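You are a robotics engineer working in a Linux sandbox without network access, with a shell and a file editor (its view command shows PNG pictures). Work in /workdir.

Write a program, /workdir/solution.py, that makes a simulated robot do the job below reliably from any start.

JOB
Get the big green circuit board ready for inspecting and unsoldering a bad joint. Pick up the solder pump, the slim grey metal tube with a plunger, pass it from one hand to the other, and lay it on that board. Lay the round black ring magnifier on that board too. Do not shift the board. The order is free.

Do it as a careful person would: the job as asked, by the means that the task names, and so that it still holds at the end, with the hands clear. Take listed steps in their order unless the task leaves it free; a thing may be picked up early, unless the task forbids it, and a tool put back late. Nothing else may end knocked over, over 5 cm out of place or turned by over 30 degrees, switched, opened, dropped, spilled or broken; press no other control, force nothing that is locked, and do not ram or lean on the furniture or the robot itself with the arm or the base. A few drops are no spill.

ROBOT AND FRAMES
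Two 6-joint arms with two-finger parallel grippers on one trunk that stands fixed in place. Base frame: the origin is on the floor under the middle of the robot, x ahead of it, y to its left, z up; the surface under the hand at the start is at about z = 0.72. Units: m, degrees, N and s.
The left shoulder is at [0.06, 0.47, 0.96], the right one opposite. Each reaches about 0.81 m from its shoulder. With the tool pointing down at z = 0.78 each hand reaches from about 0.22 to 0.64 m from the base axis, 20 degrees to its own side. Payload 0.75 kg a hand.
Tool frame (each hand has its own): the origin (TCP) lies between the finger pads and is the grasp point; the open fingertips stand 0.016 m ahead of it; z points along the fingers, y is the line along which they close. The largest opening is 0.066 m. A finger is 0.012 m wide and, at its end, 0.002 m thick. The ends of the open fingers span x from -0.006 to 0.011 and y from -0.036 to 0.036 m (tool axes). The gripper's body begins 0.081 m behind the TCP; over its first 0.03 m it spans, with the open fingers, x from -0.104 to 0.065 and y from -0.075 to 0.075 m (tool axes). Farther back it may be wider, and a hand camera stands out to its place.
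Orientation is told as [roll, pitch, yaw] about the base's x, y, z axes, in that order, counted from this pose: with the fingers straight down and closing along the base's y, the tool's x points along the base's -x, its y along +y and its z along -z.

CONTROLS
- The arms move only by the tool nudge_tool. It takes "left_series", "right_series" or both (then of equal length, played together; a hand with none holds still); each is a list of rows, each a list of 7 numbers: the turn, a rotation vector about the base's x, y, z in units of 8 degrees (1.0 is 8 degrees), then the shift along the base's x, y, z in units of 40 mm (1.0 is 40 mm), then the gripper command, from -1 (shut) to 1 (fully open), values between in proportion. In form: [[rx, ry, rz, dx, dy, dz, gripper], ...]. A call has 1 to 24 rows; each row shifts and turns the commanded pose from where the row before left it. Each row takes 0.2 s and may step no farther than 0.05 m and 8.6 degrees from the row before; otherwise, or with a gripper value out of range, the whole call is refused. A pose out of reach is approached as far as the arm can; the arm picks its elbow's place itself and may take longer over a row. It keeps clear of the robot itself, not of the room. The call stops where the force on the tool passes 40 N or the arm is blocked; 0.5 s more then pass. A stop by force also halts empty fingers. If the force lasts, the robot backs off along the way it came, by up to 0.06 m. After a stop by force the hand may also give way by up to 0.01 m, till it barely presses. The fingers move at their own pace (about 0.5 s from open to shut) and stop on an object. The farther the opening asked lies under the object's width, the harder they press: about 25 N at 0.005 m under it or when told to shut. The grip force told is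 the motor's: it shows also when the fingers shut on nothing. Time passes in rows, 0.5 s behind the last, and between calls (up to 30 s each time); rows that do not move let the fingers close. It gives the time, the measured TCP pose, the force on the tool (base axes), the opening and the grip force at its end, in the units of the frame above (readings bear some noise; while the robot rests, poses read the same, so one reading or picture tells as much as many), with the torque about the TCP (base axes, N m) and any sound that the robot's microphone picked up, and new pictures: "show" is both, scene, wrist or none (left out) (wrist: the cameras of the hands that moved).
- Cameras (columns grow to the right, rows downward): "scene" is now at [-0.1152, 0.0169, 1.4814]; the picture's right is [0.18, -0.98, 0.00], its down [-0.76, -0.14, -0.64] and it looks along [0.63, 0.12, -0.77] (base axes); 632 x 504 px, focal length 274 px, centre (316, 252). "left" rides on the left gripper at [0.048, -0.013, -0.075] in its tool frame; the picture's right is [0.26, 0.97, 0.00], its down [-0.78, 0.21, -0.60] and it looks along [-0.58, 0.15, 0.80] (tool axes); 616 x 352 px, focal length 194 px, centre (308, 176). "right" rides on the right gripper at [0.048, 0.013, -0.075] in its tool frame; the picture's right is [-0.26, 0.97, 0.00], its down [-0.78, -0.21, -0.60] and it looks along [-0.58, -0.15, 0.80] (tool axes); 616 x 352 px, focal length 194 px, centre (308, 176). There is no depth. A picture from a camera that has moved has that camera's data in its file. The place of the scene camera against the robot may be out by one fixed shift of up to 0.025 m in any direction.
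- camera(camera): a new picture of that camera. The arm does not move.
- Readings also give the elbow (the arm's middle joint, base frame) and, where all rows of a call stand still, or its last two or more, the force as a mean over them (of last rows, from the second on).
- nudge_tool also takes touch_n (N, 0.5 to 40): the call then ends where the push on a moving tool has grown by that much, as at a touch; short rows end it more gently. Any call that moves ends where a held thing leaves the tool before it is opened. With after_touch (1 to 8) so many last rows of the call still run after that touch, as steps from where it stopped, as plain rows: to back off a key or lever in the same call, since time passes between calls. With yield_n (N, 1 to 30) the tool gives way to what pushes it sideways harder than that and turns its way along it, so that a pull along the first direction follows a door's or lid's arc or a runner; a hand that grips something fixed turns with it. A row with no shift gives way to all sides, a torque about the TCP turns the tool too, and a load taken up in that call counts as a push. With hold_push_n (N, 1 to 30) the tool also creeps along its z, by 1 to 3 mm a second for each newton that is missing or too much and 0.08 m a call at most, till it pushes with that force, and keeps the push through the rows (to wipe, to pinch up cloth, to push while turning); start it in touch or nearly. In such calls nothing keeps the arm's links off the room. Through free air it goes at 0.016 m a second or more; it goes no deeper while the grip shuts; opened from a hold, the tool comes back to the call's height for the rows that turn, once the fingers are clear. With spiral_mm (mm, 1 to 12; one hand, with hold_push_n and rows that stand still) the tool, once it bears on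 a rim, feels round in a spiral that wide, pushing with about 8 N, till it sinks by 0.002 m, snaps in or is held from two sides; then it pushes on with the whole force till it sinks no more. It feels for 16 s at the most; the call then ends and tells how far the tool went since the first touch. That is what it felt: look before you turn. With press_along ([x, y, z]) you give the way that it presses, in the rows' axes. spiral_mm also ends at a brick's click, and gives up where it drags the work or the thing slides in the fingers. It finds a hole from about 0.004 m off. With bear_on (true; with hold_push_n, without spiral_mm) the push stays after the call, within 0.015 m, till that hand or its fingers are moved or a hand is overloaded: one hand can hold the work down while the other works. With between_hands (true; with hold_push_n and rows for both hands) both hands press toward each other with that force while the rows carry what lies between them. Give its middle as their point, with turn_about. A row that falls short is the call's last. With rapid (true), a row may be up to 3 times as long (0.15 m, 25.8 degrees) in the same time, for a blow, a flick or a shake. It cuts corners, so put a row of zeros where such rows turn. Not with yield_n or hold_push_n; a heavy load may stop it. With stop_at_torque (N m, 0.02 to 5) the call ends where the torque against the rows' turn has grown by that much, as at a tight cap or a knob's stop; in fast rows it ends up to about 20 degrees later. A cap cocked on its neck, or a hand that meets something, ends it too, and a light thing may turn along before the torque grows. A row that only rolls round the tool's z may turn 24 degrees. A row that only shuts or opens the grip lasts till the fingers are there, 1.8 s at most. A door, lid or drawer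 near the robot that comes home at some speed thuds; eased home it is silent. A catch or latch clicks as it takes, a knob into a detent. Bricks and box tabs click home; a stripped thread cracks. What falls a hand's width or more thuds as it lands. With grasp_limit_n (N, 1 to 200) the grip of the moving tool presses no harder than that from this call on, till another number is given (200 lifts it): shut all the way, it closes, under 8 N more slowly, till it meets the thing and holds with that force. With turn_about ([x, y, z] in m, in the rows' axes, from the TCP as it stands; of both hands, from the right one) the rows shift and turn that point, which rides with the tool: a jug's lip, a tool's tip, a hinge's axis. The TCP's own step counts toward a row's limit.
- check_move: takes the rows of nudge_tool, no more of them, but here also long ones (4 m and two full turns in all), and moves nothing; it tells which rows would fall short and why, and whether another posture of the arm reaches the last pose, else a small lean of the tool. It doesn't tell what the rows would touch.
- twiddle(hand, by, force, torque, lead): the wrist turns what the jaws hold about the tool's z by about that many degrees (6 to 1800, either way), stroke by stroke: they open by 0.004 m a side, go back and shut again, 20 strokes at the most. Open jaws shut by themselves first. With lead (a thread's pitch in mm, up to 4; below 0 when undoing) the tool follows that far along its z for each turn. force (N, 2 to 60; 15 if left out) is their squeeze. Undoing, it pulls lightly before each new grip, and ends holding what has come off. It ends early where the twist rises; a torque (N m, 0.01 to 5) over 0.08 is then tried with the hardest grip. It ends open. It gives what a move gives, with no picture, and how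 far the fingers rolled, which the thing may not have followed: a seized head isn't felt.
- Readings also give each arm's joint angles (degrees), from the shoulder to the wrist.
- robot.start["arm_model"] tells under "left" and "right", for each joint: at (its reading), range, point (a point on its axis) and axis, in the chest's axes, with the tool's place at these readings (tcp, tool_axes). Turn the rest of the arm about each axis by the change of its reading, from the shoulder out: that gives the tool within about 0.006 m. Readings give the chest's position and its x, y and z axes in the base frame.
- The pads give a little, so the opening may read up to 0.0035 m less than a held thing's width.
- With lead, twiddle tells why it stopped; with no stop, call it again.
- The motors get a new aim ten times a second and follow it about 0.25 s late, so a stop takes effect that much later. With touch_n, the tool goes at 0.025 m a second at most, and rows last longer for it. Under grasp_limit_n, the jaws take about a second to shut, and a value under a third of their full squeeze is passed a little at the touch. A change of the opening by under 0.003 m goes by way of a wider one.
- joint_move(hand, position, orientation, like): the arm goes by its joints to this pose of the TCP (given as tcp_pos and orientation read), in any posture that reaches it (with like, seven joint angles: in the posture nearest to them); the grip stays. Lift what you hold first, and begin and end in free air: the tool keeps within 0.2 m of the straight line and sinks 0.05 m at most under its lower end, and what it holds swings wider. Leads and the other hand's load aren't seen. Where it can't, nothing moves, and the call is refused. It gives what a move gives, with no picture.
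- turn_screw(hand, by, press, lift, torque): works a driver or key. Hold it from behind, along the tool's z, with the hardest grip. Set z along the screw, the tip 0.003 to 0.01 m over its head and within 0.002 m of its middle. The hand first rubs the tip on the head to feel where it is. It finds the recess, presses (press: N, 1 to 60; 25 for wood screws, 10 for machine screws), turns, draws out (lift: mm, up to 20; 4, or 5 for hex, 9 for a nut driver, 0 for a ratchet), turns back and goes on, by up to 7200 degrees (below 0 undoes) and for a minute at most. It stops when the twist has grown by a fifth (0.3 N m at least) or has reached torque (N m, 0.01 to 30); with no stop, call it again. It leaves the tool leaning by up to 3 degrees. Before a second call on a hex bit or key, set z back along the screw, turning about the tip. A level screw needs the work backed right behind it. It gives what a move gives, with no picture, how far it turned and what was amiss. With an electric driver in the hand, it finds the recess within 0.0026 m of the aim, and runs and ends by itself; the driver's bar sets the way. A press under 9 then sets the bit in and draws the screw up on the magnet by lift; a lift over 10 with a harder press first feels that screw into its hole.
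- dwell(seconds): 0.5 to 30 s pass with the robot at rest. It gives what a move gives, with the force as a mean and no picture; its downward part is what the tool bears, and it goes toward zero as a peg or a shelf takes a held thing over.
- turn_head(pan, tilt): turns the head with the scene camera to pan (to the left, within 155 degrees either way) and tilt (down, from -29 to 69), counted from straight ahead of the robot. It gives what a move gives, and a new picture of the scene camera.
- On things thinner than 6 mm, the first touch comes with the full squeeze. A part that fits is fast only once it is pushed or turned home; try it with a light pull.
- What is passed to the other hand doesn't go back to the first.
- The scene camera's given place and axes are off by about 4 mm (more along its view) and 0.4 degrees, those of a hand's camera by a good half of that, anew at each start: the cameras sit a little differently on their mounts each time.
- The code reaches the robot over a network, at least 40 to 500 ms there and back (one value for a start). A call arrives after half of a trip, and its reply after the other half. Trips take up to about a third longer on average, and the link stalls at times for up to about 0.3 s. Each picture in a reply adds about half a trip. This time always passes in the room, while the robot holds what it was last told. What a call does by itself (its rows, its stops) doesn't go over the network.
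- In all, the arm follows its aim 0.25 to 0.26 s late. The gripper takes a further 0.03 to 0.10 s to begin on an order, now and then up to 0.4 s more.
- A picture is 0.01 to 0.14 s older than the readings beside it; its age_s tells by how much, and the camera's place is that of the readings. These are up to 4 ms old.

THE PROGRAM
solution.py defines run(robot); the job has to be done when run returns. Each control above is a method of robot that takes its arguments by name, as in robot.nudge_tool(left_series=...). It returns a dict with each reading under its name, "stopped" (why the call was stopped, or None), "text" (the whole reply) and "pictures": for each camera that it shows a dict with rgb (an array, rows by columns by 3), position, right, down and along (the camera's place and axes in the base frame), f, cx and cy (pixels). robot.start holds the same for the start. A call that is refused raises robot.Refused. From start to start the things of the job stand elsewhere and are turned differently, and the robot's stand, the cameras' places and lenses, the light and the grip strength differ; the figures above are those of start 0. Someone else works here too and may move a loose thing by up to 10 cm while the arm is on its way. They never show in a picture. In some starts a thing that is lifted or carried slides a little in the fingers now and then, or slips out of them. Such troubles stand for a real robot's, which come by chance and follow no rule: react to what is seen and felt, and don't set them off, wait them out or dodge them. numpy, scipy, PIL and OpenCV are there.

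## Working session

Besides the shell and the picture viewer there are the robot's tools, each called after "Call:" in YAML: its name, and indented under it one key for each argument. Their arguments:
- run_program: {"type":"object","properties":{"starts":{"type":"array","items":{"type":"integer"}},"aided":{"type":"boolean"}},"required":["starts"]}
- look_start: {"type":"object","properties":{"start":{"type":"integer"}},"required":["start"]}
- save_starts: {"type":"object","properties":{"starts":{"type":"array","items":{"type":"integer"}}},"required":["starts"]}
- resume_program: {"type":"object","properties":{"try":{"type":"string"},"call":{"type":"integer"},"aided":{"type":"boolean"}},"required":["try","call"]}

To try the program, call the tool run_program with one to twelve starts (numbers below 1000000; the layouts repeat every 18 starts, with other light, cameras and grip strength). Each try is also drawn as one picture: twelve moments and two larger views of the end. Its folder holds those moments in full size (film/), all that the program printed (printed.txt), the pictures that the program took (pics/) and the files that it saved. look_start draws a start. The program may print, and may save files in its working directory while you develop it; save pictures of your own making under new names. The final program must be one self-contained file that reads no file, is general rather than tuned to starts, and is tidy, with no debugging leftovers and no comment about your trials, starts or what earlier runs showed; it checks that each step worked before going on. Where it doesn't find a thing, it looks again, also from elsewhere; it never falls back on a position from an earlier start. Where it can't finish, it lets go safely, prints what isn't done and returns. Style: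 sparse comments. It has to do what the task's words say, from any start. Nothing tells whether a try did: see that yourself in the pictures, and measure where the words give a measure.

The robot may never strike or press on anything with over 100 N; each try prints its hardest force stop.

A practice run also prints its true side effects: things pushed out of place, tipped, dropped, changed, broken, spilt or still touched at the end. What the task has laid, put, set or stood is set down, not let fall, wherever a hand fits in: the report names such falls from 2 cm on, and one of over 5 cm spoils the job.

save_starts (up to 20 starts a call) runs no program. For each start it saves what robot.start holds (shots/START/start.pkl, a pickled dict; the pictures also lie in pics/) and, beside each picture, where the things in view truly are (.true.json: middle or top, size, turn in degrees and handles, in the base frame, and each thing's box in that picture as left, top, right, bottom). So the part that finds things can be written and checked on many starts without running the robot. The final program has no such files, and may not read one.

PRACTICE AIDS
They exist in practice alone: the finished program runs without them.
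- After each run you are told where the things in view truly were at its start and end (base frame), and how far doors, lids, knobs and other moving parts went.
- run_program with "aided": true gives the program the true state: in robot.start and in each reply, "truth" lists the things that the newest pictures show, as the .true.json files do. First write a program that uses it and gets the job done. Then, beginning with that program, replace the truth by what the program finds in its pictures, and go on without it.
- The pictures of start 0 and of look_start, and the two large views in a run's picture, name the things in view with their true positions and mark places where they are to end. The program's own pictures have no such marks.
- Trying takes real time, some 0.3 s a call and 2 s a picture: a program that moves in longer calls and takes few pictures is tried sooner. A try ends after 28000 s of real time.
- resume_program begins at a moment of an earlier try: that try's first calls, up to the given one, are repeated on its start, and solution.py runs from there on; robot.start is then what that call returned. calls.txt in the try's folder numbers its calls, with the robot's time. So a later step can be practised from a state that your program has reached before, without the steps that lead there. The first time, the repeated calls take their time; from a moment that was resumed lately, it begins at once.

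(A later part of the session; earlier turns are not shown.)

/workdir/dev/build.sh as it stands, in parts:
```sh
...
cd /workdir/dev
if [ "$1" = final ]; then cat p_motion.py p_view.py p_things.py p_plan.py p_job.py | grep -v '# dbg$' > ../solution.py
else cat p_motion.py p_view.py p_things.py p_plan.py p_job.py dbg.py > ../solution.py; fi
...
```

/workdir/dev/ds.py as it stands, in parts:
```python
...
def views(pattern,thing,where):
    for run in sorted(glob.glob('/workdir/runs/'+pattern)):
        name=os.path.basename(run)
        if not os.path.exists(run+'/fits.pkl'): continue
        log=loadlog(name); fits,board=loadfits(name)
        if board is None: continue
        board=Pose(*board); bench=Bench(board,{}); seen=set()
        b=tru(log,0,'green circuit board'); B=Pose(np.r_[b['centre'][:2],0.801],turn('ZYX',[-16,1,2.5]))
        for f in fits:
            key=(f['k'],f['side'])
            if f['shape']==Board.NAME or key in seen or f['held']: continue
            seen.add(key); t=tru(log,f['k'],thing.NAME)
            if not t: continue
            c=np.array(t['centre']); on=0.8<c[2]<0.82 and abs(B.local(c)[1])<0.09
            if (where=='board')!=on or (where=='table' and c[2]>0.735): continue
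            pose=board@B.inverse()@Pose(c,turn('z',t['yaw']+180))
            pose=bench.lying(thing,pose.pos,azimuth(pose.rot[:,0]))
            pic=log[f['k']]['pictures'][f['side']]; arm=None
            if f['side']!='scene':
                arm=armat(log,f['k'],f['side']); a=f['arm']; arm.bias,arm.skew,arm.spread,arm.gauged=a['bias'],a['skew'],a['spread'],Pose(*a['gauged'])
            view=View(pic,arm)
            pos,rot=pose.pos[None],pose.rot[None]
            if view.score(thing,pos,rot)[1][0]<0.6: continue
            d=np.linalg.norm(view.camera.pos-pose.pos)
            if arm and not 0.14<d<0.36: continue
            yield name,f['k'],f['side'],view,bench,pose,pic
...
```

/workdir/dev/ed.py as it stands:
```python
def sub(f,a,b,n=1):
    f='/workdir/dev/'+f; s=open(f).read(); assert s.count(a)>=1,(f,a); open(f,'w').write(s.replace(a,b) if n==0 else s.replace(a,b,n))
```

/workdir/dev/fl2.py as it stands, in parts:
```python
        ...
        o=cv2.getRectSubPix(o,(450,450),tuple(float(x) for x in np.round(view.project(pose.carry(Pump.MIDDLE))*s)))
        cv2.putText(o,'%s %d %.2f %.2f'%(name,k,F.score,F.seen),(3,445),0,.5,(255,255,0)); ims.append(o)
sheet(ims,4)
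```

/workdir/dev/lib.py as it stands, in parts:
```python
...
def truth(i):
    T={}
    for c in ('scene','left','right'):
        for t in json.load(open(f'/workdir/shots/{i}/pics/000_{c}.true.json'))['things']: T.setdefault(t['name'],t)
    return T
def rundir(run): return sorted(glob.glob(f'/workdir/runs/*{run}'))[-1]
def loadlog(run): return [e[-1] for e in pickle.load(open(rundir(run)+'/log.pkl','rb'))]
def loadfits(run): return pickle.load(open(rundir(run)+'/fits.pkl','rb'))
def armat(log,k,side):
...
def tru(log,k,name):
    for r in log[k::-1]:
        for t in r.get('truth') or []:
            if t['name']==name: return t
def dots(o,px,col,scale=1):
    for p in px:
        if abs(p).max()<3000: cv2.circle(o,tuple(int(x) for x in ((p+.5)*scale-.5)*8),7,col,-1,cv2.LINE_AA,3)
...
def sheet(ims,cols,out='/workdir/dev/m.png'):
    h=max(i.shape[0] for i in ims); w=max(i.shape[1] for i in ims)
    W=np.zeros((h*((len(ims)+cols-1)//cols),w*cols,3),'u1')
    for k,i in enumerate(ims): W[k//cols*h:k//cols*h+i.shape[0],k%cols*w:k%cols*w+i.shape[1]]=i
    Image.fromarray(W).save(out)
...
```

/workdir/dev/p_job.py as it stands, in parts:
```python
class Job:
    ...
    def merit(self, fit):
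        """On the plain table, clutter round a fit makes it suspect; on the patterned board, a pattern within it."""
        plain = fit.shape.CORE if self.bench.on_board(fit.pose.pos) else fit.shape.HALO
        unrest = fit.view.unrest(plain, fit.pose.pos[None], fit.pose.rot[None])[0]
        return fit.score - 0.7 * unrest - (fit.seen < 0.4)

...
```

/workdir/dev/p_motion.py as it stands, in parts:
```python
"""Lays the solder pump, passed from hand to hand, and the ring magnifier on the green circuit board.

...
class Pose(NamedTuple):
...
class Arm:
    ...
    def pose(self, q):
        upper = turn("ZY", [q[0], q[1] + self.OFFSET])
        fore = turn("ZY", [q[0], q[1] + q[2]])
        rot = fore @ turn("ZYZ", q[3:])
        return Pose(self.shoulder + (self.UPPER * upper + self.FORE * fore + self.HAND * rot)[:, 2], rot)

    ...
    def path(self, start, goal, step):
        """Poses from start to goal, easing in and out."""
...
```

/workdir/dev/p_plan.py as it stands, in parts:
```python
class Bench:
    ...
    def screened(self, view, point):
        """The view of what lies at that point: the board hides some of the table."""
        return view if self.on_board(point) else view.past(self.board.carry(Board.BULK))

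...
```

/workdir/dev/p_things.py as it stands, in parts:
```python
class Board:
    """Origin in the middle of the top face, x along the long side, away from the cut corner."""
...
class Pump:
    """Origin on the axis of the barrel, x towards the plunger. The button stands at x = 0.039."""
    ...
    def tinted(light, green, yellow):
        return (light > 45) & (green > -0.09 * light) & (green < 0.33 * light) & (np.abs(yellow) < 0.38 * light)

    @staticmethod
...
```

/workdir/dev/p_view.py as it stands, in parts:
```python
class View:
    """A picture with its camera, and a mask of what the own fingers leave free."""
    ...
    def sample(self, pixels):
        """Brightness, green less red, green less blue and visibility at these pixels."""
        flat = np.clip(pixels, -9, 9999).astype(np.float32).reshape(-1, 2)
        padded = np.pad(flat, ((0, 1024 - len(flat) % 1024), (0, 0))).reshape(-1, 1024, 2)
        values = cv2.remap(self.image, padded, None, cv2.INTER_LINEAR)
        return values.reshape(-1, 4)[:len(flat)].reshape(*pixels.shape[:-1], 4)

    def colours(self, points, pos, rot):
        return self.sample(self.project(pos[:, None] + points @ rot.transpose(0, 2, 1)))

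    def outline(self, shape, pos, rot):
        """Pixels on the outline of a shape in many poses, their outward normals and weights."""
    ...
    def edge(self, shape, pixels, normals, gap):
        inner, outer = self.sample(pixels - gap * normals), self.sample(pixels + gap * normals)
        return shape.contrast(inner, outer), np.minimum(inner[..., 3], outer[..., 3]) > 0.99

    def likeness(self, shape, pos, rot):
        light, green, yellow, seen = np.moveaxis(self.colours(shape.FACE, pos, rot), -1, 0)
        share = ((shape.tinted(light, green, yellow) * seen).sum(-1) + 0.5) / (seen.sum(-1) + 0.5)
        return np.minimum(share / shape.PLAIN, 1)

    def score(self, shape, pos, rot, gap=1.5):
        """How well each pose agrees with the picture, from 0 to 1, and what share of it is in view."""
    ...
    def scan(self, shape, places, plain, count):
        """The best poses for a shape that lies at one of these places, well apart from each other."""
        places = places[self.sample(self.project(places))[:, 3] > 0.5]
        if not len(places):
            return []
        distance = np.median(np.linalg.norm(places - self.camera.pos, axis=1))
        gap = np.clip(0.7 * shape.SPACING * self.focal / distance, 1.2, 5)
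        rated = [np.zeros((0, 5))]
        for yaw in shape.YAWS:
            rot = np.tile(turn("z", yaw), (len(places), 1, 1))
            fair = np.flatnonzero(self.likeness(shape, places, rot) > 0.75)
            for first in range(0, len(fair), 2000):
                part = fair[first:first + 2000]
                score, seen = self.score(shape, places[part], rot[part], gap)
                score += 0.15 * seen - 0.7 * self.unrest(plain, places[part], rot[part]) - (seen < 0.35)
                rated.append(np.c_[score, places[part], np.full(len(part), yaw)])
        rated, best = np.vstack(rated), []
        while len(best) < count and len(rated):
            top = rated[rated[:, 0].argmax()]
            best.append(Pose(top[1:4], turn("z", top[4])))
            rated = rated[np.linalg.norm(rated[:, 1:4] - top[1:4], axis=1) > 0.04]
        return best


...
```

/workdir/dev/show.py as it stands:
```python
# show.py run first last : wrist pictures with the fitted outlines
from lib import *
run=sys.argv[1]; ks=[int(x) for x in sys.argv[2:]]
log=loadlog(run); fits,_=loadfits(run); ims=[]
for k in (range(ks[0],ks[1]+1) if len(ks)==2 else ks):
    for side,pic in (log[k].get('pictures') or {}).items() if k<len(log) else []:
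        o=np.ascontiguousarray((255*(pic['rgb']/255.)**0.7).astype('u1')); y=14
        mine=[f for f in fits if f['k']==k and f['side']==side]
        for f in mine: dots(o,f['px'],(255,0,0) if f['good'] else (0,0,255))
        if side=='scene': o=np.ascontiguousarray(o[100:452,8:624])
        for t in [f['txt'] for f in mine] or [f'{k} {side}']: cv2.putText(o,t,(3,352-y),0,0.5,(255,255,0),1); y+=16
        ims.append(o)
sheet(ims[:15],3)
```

```bash
cd /workdir; grep -v "BAD" runs/021_start60/dbg.txt | cut -c1-120 | head -42; echo; grep -v BAD runs/022_start55/dbg.txt | cut -c1-120 | sed -n 8,34p; cd dev; python show.py 021_start60 4 5 6 7 8 9 10 11 12 13 14 15
```

```text
board [0.67, 0.53, 0.25, 0.28]
2 r boar 0.73 u0.56 s0.91 z1.0 bias [-1.7 -2.  -0.1] skew [-0.6  0.4  3.7]
3 s pump 0.58 u0.22 s0.62 z0.2 at [645. -13. 730.] yaw -89 d [0.5 0.7 0. ]
   plan look there cost 6.12
5 r boar 0.53 u0.50 s0.10 z1.6 bias [-5.  -9.2 -0.6] skew [-2.2  0.6  2.8]
   plan look there cost 2.80
6 r boar 0.63 u0.51 s0.37 z0.5 bias [ -3.  -10.8  -0.1] skew [-2.   0.7  3.3]
8 s pump 0.60 u0.24 s0.69 z0.2 at [645.  -1. 730.] yaw -89 d [ 0.5 -0.7  0. ]
   plan look there cost 5.55
10 r boar 0.51 u0.50 s0.08 z0.3 bias [-2.9 -9.6 -0.2] skew [-2.1  1.   2.7]
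   plan look there cost 2.97
11 r boar 0.76 u0.59 s0.55 z0.4 bias [ -3.  -10.9   1. ] skew [-2.2  0.9  3.5]
   plan look there cost 2.80
12 r boar 0.69 u0.65 s0.81 z0.7 bias [-1.8 -9.9 -1.6] skew [-1.6  1.3  3.2]
   plan look there cost 2.80
13 r boar 0.71 u0.76 s0.86 z0.3 bias [-1.3 -9.4 -1.9] skew [-1.7  1.5  3.3]
   plan look there cost 3.62
14 r boar 0.67 u0.80 s0.57 z0.7 bias [-3.8 -7.3 -1.1] skew [-1.8  0.8  4. ]
14 r pump 0.74 u0.29 s0.73 z3.4 at [ 434. -205.  738.] yaw -66 d [  2.5 -23.4   8. ]
14 r pump 0.52 u0.13 s1.00 z0.9 at [443. -45. 813.] yaw -15 d [ 4.3  1.4 -2.1]
   plan look there cost 3.37
15 r boar 0.66 u0.75 s0.39 z0.4 bias [-2.3 -7.5 -2. ] skew [-2.2  1.   3.7]
15 r pump 0.73 u0.27 s0.75 z3.8 at [ 433. -204.  740.] yaw -66 d [  1.7 -26.8  10.3]
15 r pump 0.65 u0.27 s0.81 z2.8 at [ 446. -203.  727.] yaw -70 d [-6.7 13.3 -3.1]
   plan grip the solder pump cost 13.75
17 r boar 0.61 u0.50 s0.15 z1.4 bias [-4.4 -5.  -0.8] skew [ 0.9 -0.2  4.5]
## SETBACK 17 the solder pump is no longer where it was
   plan look there cost 3.37
20 r boar 0.65 u0.60 s0.38 z1.3 bias [-2.9 -7.8 -2.7] skew [-1.9  1.1  3.7]
20 r pump 0.68 u0.25 s0.77 z2.5 at [ 444. -203.  728.] yaw -69 d [-8.2  5.8 -1.8]
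   plan grip the solder pump cost 13.77
22 r boar 0.64 u0.50 s0.14 z1.7 bias [-6.9 -4.9 -1.3] skew [ 1.3 -0.8  4.4]
22 r pump 0.46 u0.23 s0.77 z1.3 at [ 437. -203.  734.] yaw -67 d [-6.4 -0.2  4.4]
23 r pump 0.53 u0.28 s0.73 z0.2 at [ 438. -203.  734.] yaw -67 d [ 0.5 -0.  -0.3]
24 r pump 0.51 u0.34 s0.74 z0.5 at [ 438. -203.  733.] yaw -67 d [ 0.2 -0.  -1. ]
  grip miss [-0.9  0.4  3.7]
  grip miss [ 1.3 -0.5 -0.2] [-12.5, -3.7, 7.5]
   plan lift the solder pump clear cost 1.24
29 r pump 0.65 u0.30 s0.66 z1.2 hold [45.3 -1.6 39.5] s 58.2 pitch -35.5 w 18.6
30 r pump 0.64 u0.32 s0.66 z0.3 hold [45.3 -1.8 39.5] s 58.1 pitch -35.3 w 18.6
   plan lay the solder pump cost 0.94
32 r pump 0.69 u0.20 s0.63 z0.6 hold [46.1 -1.1 40.3] s 59.4 pitch -36.2 w 18.6

4 r boar 0.68 u0.60 s0.47 z1.2 bias [-25.2   4.1  -2.3] skew [-1.8 -0.8  2.5]
4 r pump 0.84 u0.22 s1.00 z0.5 at [ 385. -165.  731.] yaw 13 d [ 0.  -1.1  1. ]
4 r pump 0.65 u0.22 s1.00 z1.3 at [ 403. -163.  737.] yaw -167 d [-8.9 -5.7  6.8]
4 r pump 0.84 u0.22 s1.00 z2.2 at [ 385. -166.  732.] yaw 13 d [-15.   -1.3   2.2]
   plan grip the solder pump cost 14.51
5 r boar 0.56 u0.74 s0.39 z0.7 bias [-26.8   6.   -2.9] skew [-1.6 -0.   3.5]
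5 r pump 0.83 u0.25 s1.00 z0.7 at [ 388. -165.  731.] yaw 13 d [3.2 0.8 0.7]
6 r pump 0.82 u0.26 s1.00 z0.5 at [ 389. -166.  732.] yaw 13 d [ 0.8 -0.9  1. ]
7 r pump 0.84 u0.28 s1.00 z0.5 at [ 389. -166.  733.] yaw 13 d [ 0.3 -0.5  0.9]
  grip miss [-0.3  0.7  4.6]
  grip miss [1.  0.7 1.8] [-11.7, -12.8, 16.4]
   plan lift the solder pump clear cost 0.93
## SETBACK 11 stopped in row 14 (right hand): the held thing left the tool; the commanded pose is now the measured one
   plan look there cost 2.80
15 r boar 0.66 u0.74 s0.31 z1.0 bias [-23.3   5.9  -2.9] skew [-2.3 -1.1  2. ]
15 r pump 0.84 u0.22 s1.00 z0.5 at [ 379. -210.  731.] yaw 17 d [-2.3 -1.2  0.9]
15 r pump 0.59 u0.18 s1.00 z0.8 at [ 413. -200.  729.] yaw -164 d [ 4.5  2.1 -1. ]
15 r pump 0.55 u0.13 s1.00 z0.9 at [ 417. -200.  734.] yaw -164 d [-6.3 -4.5  4.2]
15 r pump 0.84 u0.22 s1.00 z2.6 at [ 379. -211.  733.] yaw 17 d [-17.4  -8.4   2.9]
   plan look there cost 2.80
16 r boar 0.67 u0.75 s0.40 z0.9 bias [-23.8   5.1  -5.1] skew [-2.2 -1.4  1.9]
16 r pump 0.84 u0.21 s1.00 z0.9 at [ 380. -211.  731.] yaw 17 d [-3.9 -3.5  0.5]
16 r pump 0.51 u0.13 s1.00 z1.3 at [ 417. -200.  735.] yaw -163 d [-8.4  0.4  5.4]
16 r pump 0.85 u0.21 s1.00 z2.7 at [ 379. -211.  731.] yaw 17 d [-18.7  -3.3   1.4]
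   plan grip the solder pump cost 2.19
17 r boar 0.58 u0.64 s0.30 z0.9 bias [-24.7   6.8  -5.6] skew [-1.3 -0.8  3.2]
17 r pump 0.84 u0.29 s0.91 z0.6 at [ 380. -211.  731.] yaw 18 d [ 0.7 -0.1  0.9]
```

View /workdir/dev/m.png

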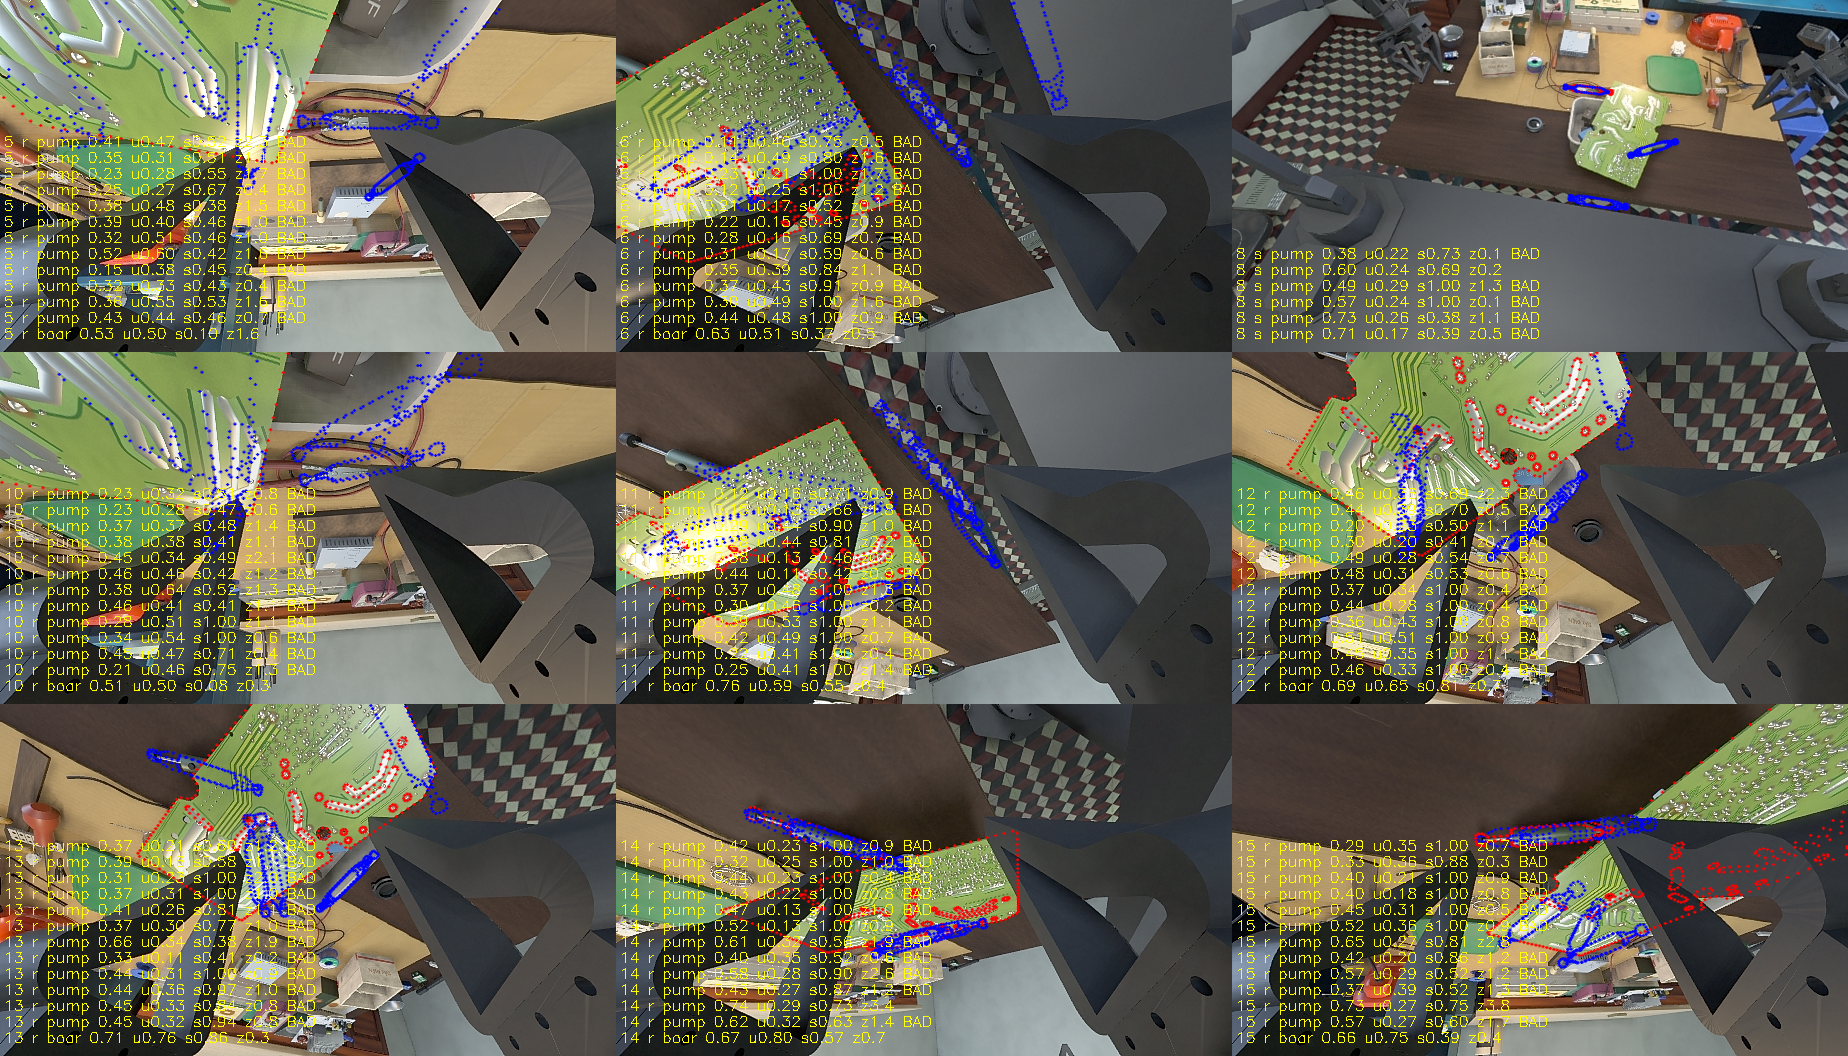

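```bash
cd /workdir/dev; python show.py 021_start60 17 20 22 23 24 29; grep -E "^(17|22) " ../runs/021_start60/dbg.txt | cut -c1-120; python - <<'E'
from lib import *
log=loadlog('021_start60')
for k in (17,22,24,29): t=tru(log,k,'solder pump'); print(k,t['centre'],t['yaw'])
print(loadfits('021_start60')[1][0])
E
```

```text
17 r boar 0.61 u0.50 s0.15 z1.4 bias [-4.4 -5.  -0.8] skew [ 0.9 -0.2  4.5]
17 r pump 0.45 u0.25 s0.80 z1.4 BAD at [ 448. -223.  730.] yaw 114 d [ 3.   6.5 -0.3]
22 r boar 0.64 u0.50 s0.14 z1.7 bias [-6.9 -4.9 -1.3] skew [ 1.3 -0.8  4.4]
22 r pump 0.46 u0.23 s0.77 z1.3 at [ 437. -203.  734.] yaw -67 d [-6.4 -0.2  4.4]
17 [0.447, -0.197, 0.73] 112.0
22 [0.447, -0.197, 0.73] 112.0
24 [0.447, -0.197, 0.73] 112.0
29 [0.435, -0.289, 0.773] 112.0
[ 0.443  -0.1228  0.801 ]
```

View /workdir/dev/m.png

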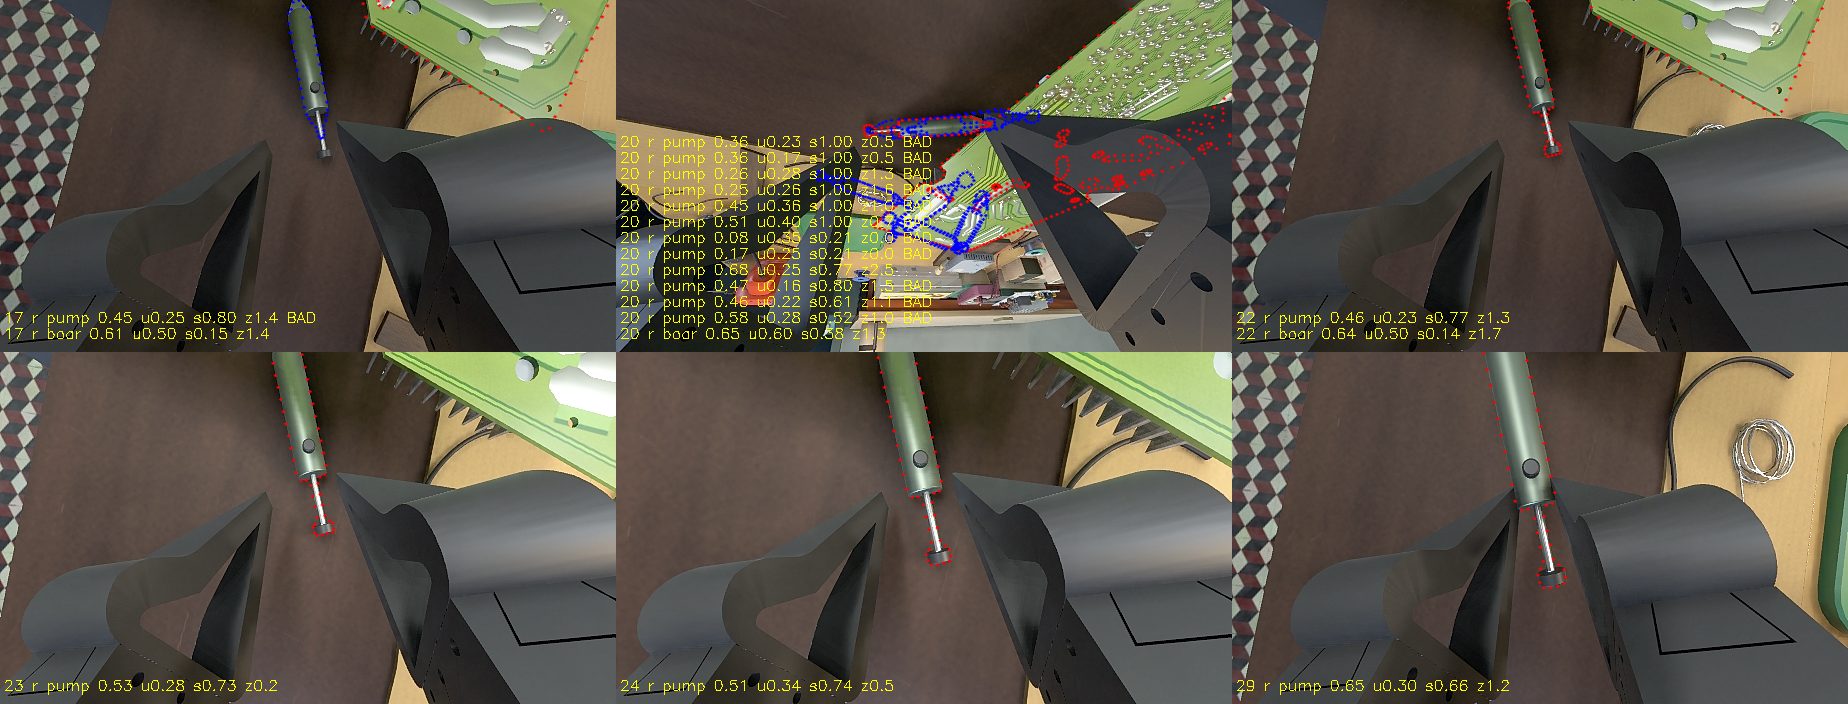

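```bash
cd /workdir/dev; python - <<'E'
from lib import *
log=loadlog('021_start60'); fits,b=loadfits('021_start60')
for k in (15,20,22,23,24):
    f=max([f for f in fits if f['k']==k and f['shape']==Pump.NAME],key=lambda f:f['score']); v=View(log[k]['pictures']['right']); v.camera=Pose(*f['camera']); p=Pose(*f['pose'])
    c=v.colours(Pump.FACE,p.pos[None],p.rot[None])[0]; print(k,'like %.2f'%v.likeness(Pump,p.pos[None],p.rot[None])[0],[(int(x[0]),round(float(x[1]/x[0]),2),round(float(x[2]/x[0]),2)) for x in c if x[3]>.5])
    px,n,w=v.outline(Pump,p.pos[None],p.rot[None]); ct,seen=v.edge(Pump,px,n,1.5); print('   ',np.round((ct**2/(ct**2+1))[0][6:16],1),np.round((ct**2/(ct**2+1))[0][28:38],1))
    print('   out',np.round(v.sample(px[0,8:16:3]+2*n[0,8:16:3])[:,:3]).tolist(),'in',np.round(v.sample(px[0,8:16:3]-1.5*n[0,8:16:3])[:,:3]).tolist())
c=v.colours(Board.FACE,Pose(*b).pos[None],Pose(*b).rot[None])[0]; print([(int(x[0]),round(float(x[1]/x[0]),2),round(float(x[2]/x[0]),2)) for x in c if x[3]>.5])
E
```

```text
15 like 1.00 [(55, 0.17, 0.3), (47, 0.25, 0.35), (52, 0.23, 0.32), (62, 0.2, 0.26), (77, 0.18, 0.2), (88, 0.18, 0.17), (90, 0.16, 0.15), (88, 0.17, 0.14)]
    [0.9 0.8 0.8 0.8 0.8 0.8 0.8 0.8 0.8 0.8] [0.9 0.9 0.9 0.9 0.9 0.9 0.9 0.9 0.8 0.9]
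   out [[4.0, -3.0, 1.0], [8.0, -4.0, 2.0], [11.0, -6.0, 2.0]] in [[15.0, 3.0, 3.0], [19.0, 3.0, 2.0], [18.0, 3.0, 3.0]]
20 like 1.00 [(65, 0.22, 0.33), (60, 0.21, 0.32), (58, 0.21, 0.32), (77, 0.18, 0.24), (92, 0.17, 0.19), (96, 0.16, 0.17), (96, 0.17, 0.16), (94, 0.17, 0.14)]
    [0.1 0.  0.1 0.6 0.5 0.8 0.8 0.8 0.8 0.8] [0.9 0.9 0.9 0.9 0.9 0.9 0.9 0.9 0.9 0.9]
   out [[6.0, -1.0, 2.0], [7.0, -4.0, 2.0], [11.0, -5.0, 2.0]] in [[25.0, 6.0, 7.0], [24.0, 5.0, 4.0], [24.0, 5.0, 2.0]]
22 like 0.62 [(56, 0.26, 0.48), (46, 0.31, 0.61), (51, 0.3, 0.56), (58, 0.26, 0.45), (86, 0.19, 0.27), (120, 0.16, 0.2), (48, 0.07, 0.0), (161, 0.13, 0.14)]
    [0.8 0.8 0.7 0.7 0.8 0.8 0.7 0.7 0.8 0.6] [0.9 0.8 0.9 0.7 0.7 0.8 0.8 0.9 0.9 0.9]
   out [[4.0, -1.0, 2.0], [15.0, -4.0, 3.0], [21.0, -5.0, 2.0]] in [[28.0, 5.0, 7.0], [29.0, 4.0, 5.0], [33.0, 5.0, 4.0]]
23 like 0.71 [(72, 0.29, 0.59), (71, 0.31, 0.59), (77, 0.3, 0.53), (119, 0.2, 0.29), (177, 0.14, 0.18), (90, 0.04, 0.02), (220, 0.12, 0.12)]
    [0.9 0.9 0.9 0.9 0.8 0.7 0.8 0.7 0.7 0.5] [0.9 0.9 0.9 0.9 0.9 0.8 0.9 0.9 0.9 0.9]
   out [[9.0, -4.0, 4.0], [25.0, -5.0, 3.0], [36.0, -7.0, 3.0]] in [[35.0, 5.0, 9.0], [43.0, 6.0, 7.0], [47.0, 5.0, 5.0]]
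24 like 0.71 [(69, 0.34, 0.69), (71, 0.33, 0.66), (79, 0.31, 0.55), (125, 0.21, 0.3), (177, 0.14, 0.18), (95, 0.05, 0.03), (218, 0.1, 0.12)]
    [0.8 0.9 0.9 0.9 0.8 0.8 0.7 0.6 0.5 0.5] [0.  0.9 0.9 0.9 0.9 0.9 0.9 0.9 0.9 0.9]
   out [[8.0, -3.0, 3.0], [26.0, -6.0, 2.0], [40.0, -7.0, 3.0]] in [[31.0, 4.0, 8.0], [45.0, 4.0, 6.0], [46.0, 4.0, 3.0]]
[]
```

```bash
cd /workdir/dev; python - <<'E'
from ed import sub
sub('p_things.py','''        return (light > 45) & (green > -0.09 * light) & (green < 0.33 * light) & (np.abs(yellow) < 0.38 * light)
''','''        """Grey, or dark green where it mirrors the underside of the board."""
        fair = (green > -0.09 * light) & (green < 0.36 * light) & (light > 40)
        return fair & (yellow > -0.38 * light) & (yellow < np.maximum(0.38 * light, 50))
''')
sub('p_job.py','''- (fit.seen < 0.4)''','''- 1.5 * max(0, 0.5 - fit.seen)''')
sub('p_view.py','''- (seen < 0.35)''','''- (seen < 0.3)''')
sub('ds.py',"            view=View(pic,arm)\n","            view=View(pic,arm)\n            if where=='table' and bench.screened(view,pose.pos).score(thing,pose.pos[None],pose.rot[None])[1][0]<0.55: continue\n")
E
python sp.py pump table '0[12]*' 60 > /tmp/c2.txt 2>&1 & python sp.py pump board '0[12]*' 40 > /tmp/c1.txt 2>&1; wait; cat /tmp/c1.txt /tmp/c2.txt
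```

```text
012_start48 102 right true 0.45 false 0.19 dyaw -6 score 0.63 seen 0.53 [447. -56. 812.]
013_start49 88 left true 0.54 false 0.35 dyaw -179 score 0.63 seen 1.00 [ 414. -106.  810.]
['pump', 'board'] 43 true p0,10,50 [0.45 0.53 0.58] false p50,90,100 [0.28 0.41 0.5 ] yaw ok 42
018_start60 25 right true 0.41 false 0.26 dyaw -0 score 0.63 seen 0.61 [ 434. -201.  744.]
021_start60 14 right true 0.44 false 0.39 dyaw 5 score 0.64 seen 0.84 [ 443. -206.  728.]
['pump', 'table'] 70 true p0,10,50 [0.41 0.56 0.7 ] false p50,90,100 [0.23 0.31 0.51] yaw ok 70
```

```bash
cd /workdir/dev; cat > fp.py <<'E'
# false positives in logged spot fits
from lib import *
ims=[]
for run in sorted(glob.glob('/workdir/runs/'+sys.argv[1])):
    name=os.path.basename(run)
    if not os.path.exists(run+'/fits.pkl'): continue
    log=loadlog(name); fits,board=loadfits(name); board=Pose(*board); b=tru(log,0,'green circuit board') or truth(int(name.split('start')[1])%18)['green circuit board']; off=board.pos[:2]-b['centre'][:2]; done=set()
    for f in fits:
        if f['shape']==Board.NAME or f['held'] or f['side']=='scene' or (f['k'],f['shape']) in done: continue
        t=tru(log,f['k'],f['shape']); m=f['score']-.7*f['unrest']-1.5*max(0,.5-f['seen'])
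        if t and m>(.40 if 'pump' in f['shape'] else .45) and np.linalg.norm(f['pose'][0][:2]-off-t['centre'][:2])>.06:
            done.add((f['k'],f['shape'])); o=np.ascontiguousarray((255*(log[f['k']]['pictures'][f['side']]['rgb']/255.)**0.7).astype('u1')); dots(o,f['px'],(255,0,0)); cv2.putText(o,'%s %d %.2f'%(name,f['k'],m),(3,345),0,.5,(255,255,0)); ims.append(o); print(name,f['txt'],np.round(f['pose'][0],3))
if ims: sheet(ims[:12],3)
E
python fp.py '02*'; python fp.py '01[78]*'
```

```text
021_start60 14 r pump 0.52 u0.13 s1.00 z0.9 [ 0.443 -0.045  0.813]
018_start60 24 r pump 0.62 u0.16 s0.52 z1.9 BAD [ 0.477 -0.037  0.813]
018_start60 50 r pump 0.57 u0.20 s0.56 z1.2 BAD [ 0.48  -0.041  0.813]
018_start60 72 r pump 0.64 u0.18 s0.52 z1.7 BAD [ 0.479 -0.038  0.813]
018_start60 97 r pump 0.54 u0.19 s0.56 z1.1 BAD [ 0.48  -0.042  0.814]
018_start60 163 r pump 0.59 u0.23 s0.50 z1.0 [ 0.542 -0.092  0.812]
018_start60 167 r pump 0.59 u0.16 s0.56 z1.3 BAD [ 0.481 -0.04   0.813]
018_start60 187 r pump 0.60 u0.21 s0.50 z1.0 [ 0.543 -0.092  0.812]
018_start60 191 r pump 0.54 u0.17 s0.56 z0.9 BAD [ 0.481 -0.043  0.814]
018_start60 216 r pump 0.58 u0.17 s0.56 z0.9 [ 0.483 -0.043  0.814]
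018_start60 240 r pump 0.54 u0.17 s0.56 z1.0 [ 0.481 -0.042  0.814]
018_start60 264 r pump 0.56 u0.19 s0.56 z1.2 [ 0.479 -0.041  0.814]
018_start60 287 r pump 0.56 u0.18 s0.52 z1.5 BAD [ 0.479 -0.039  0.813]
```

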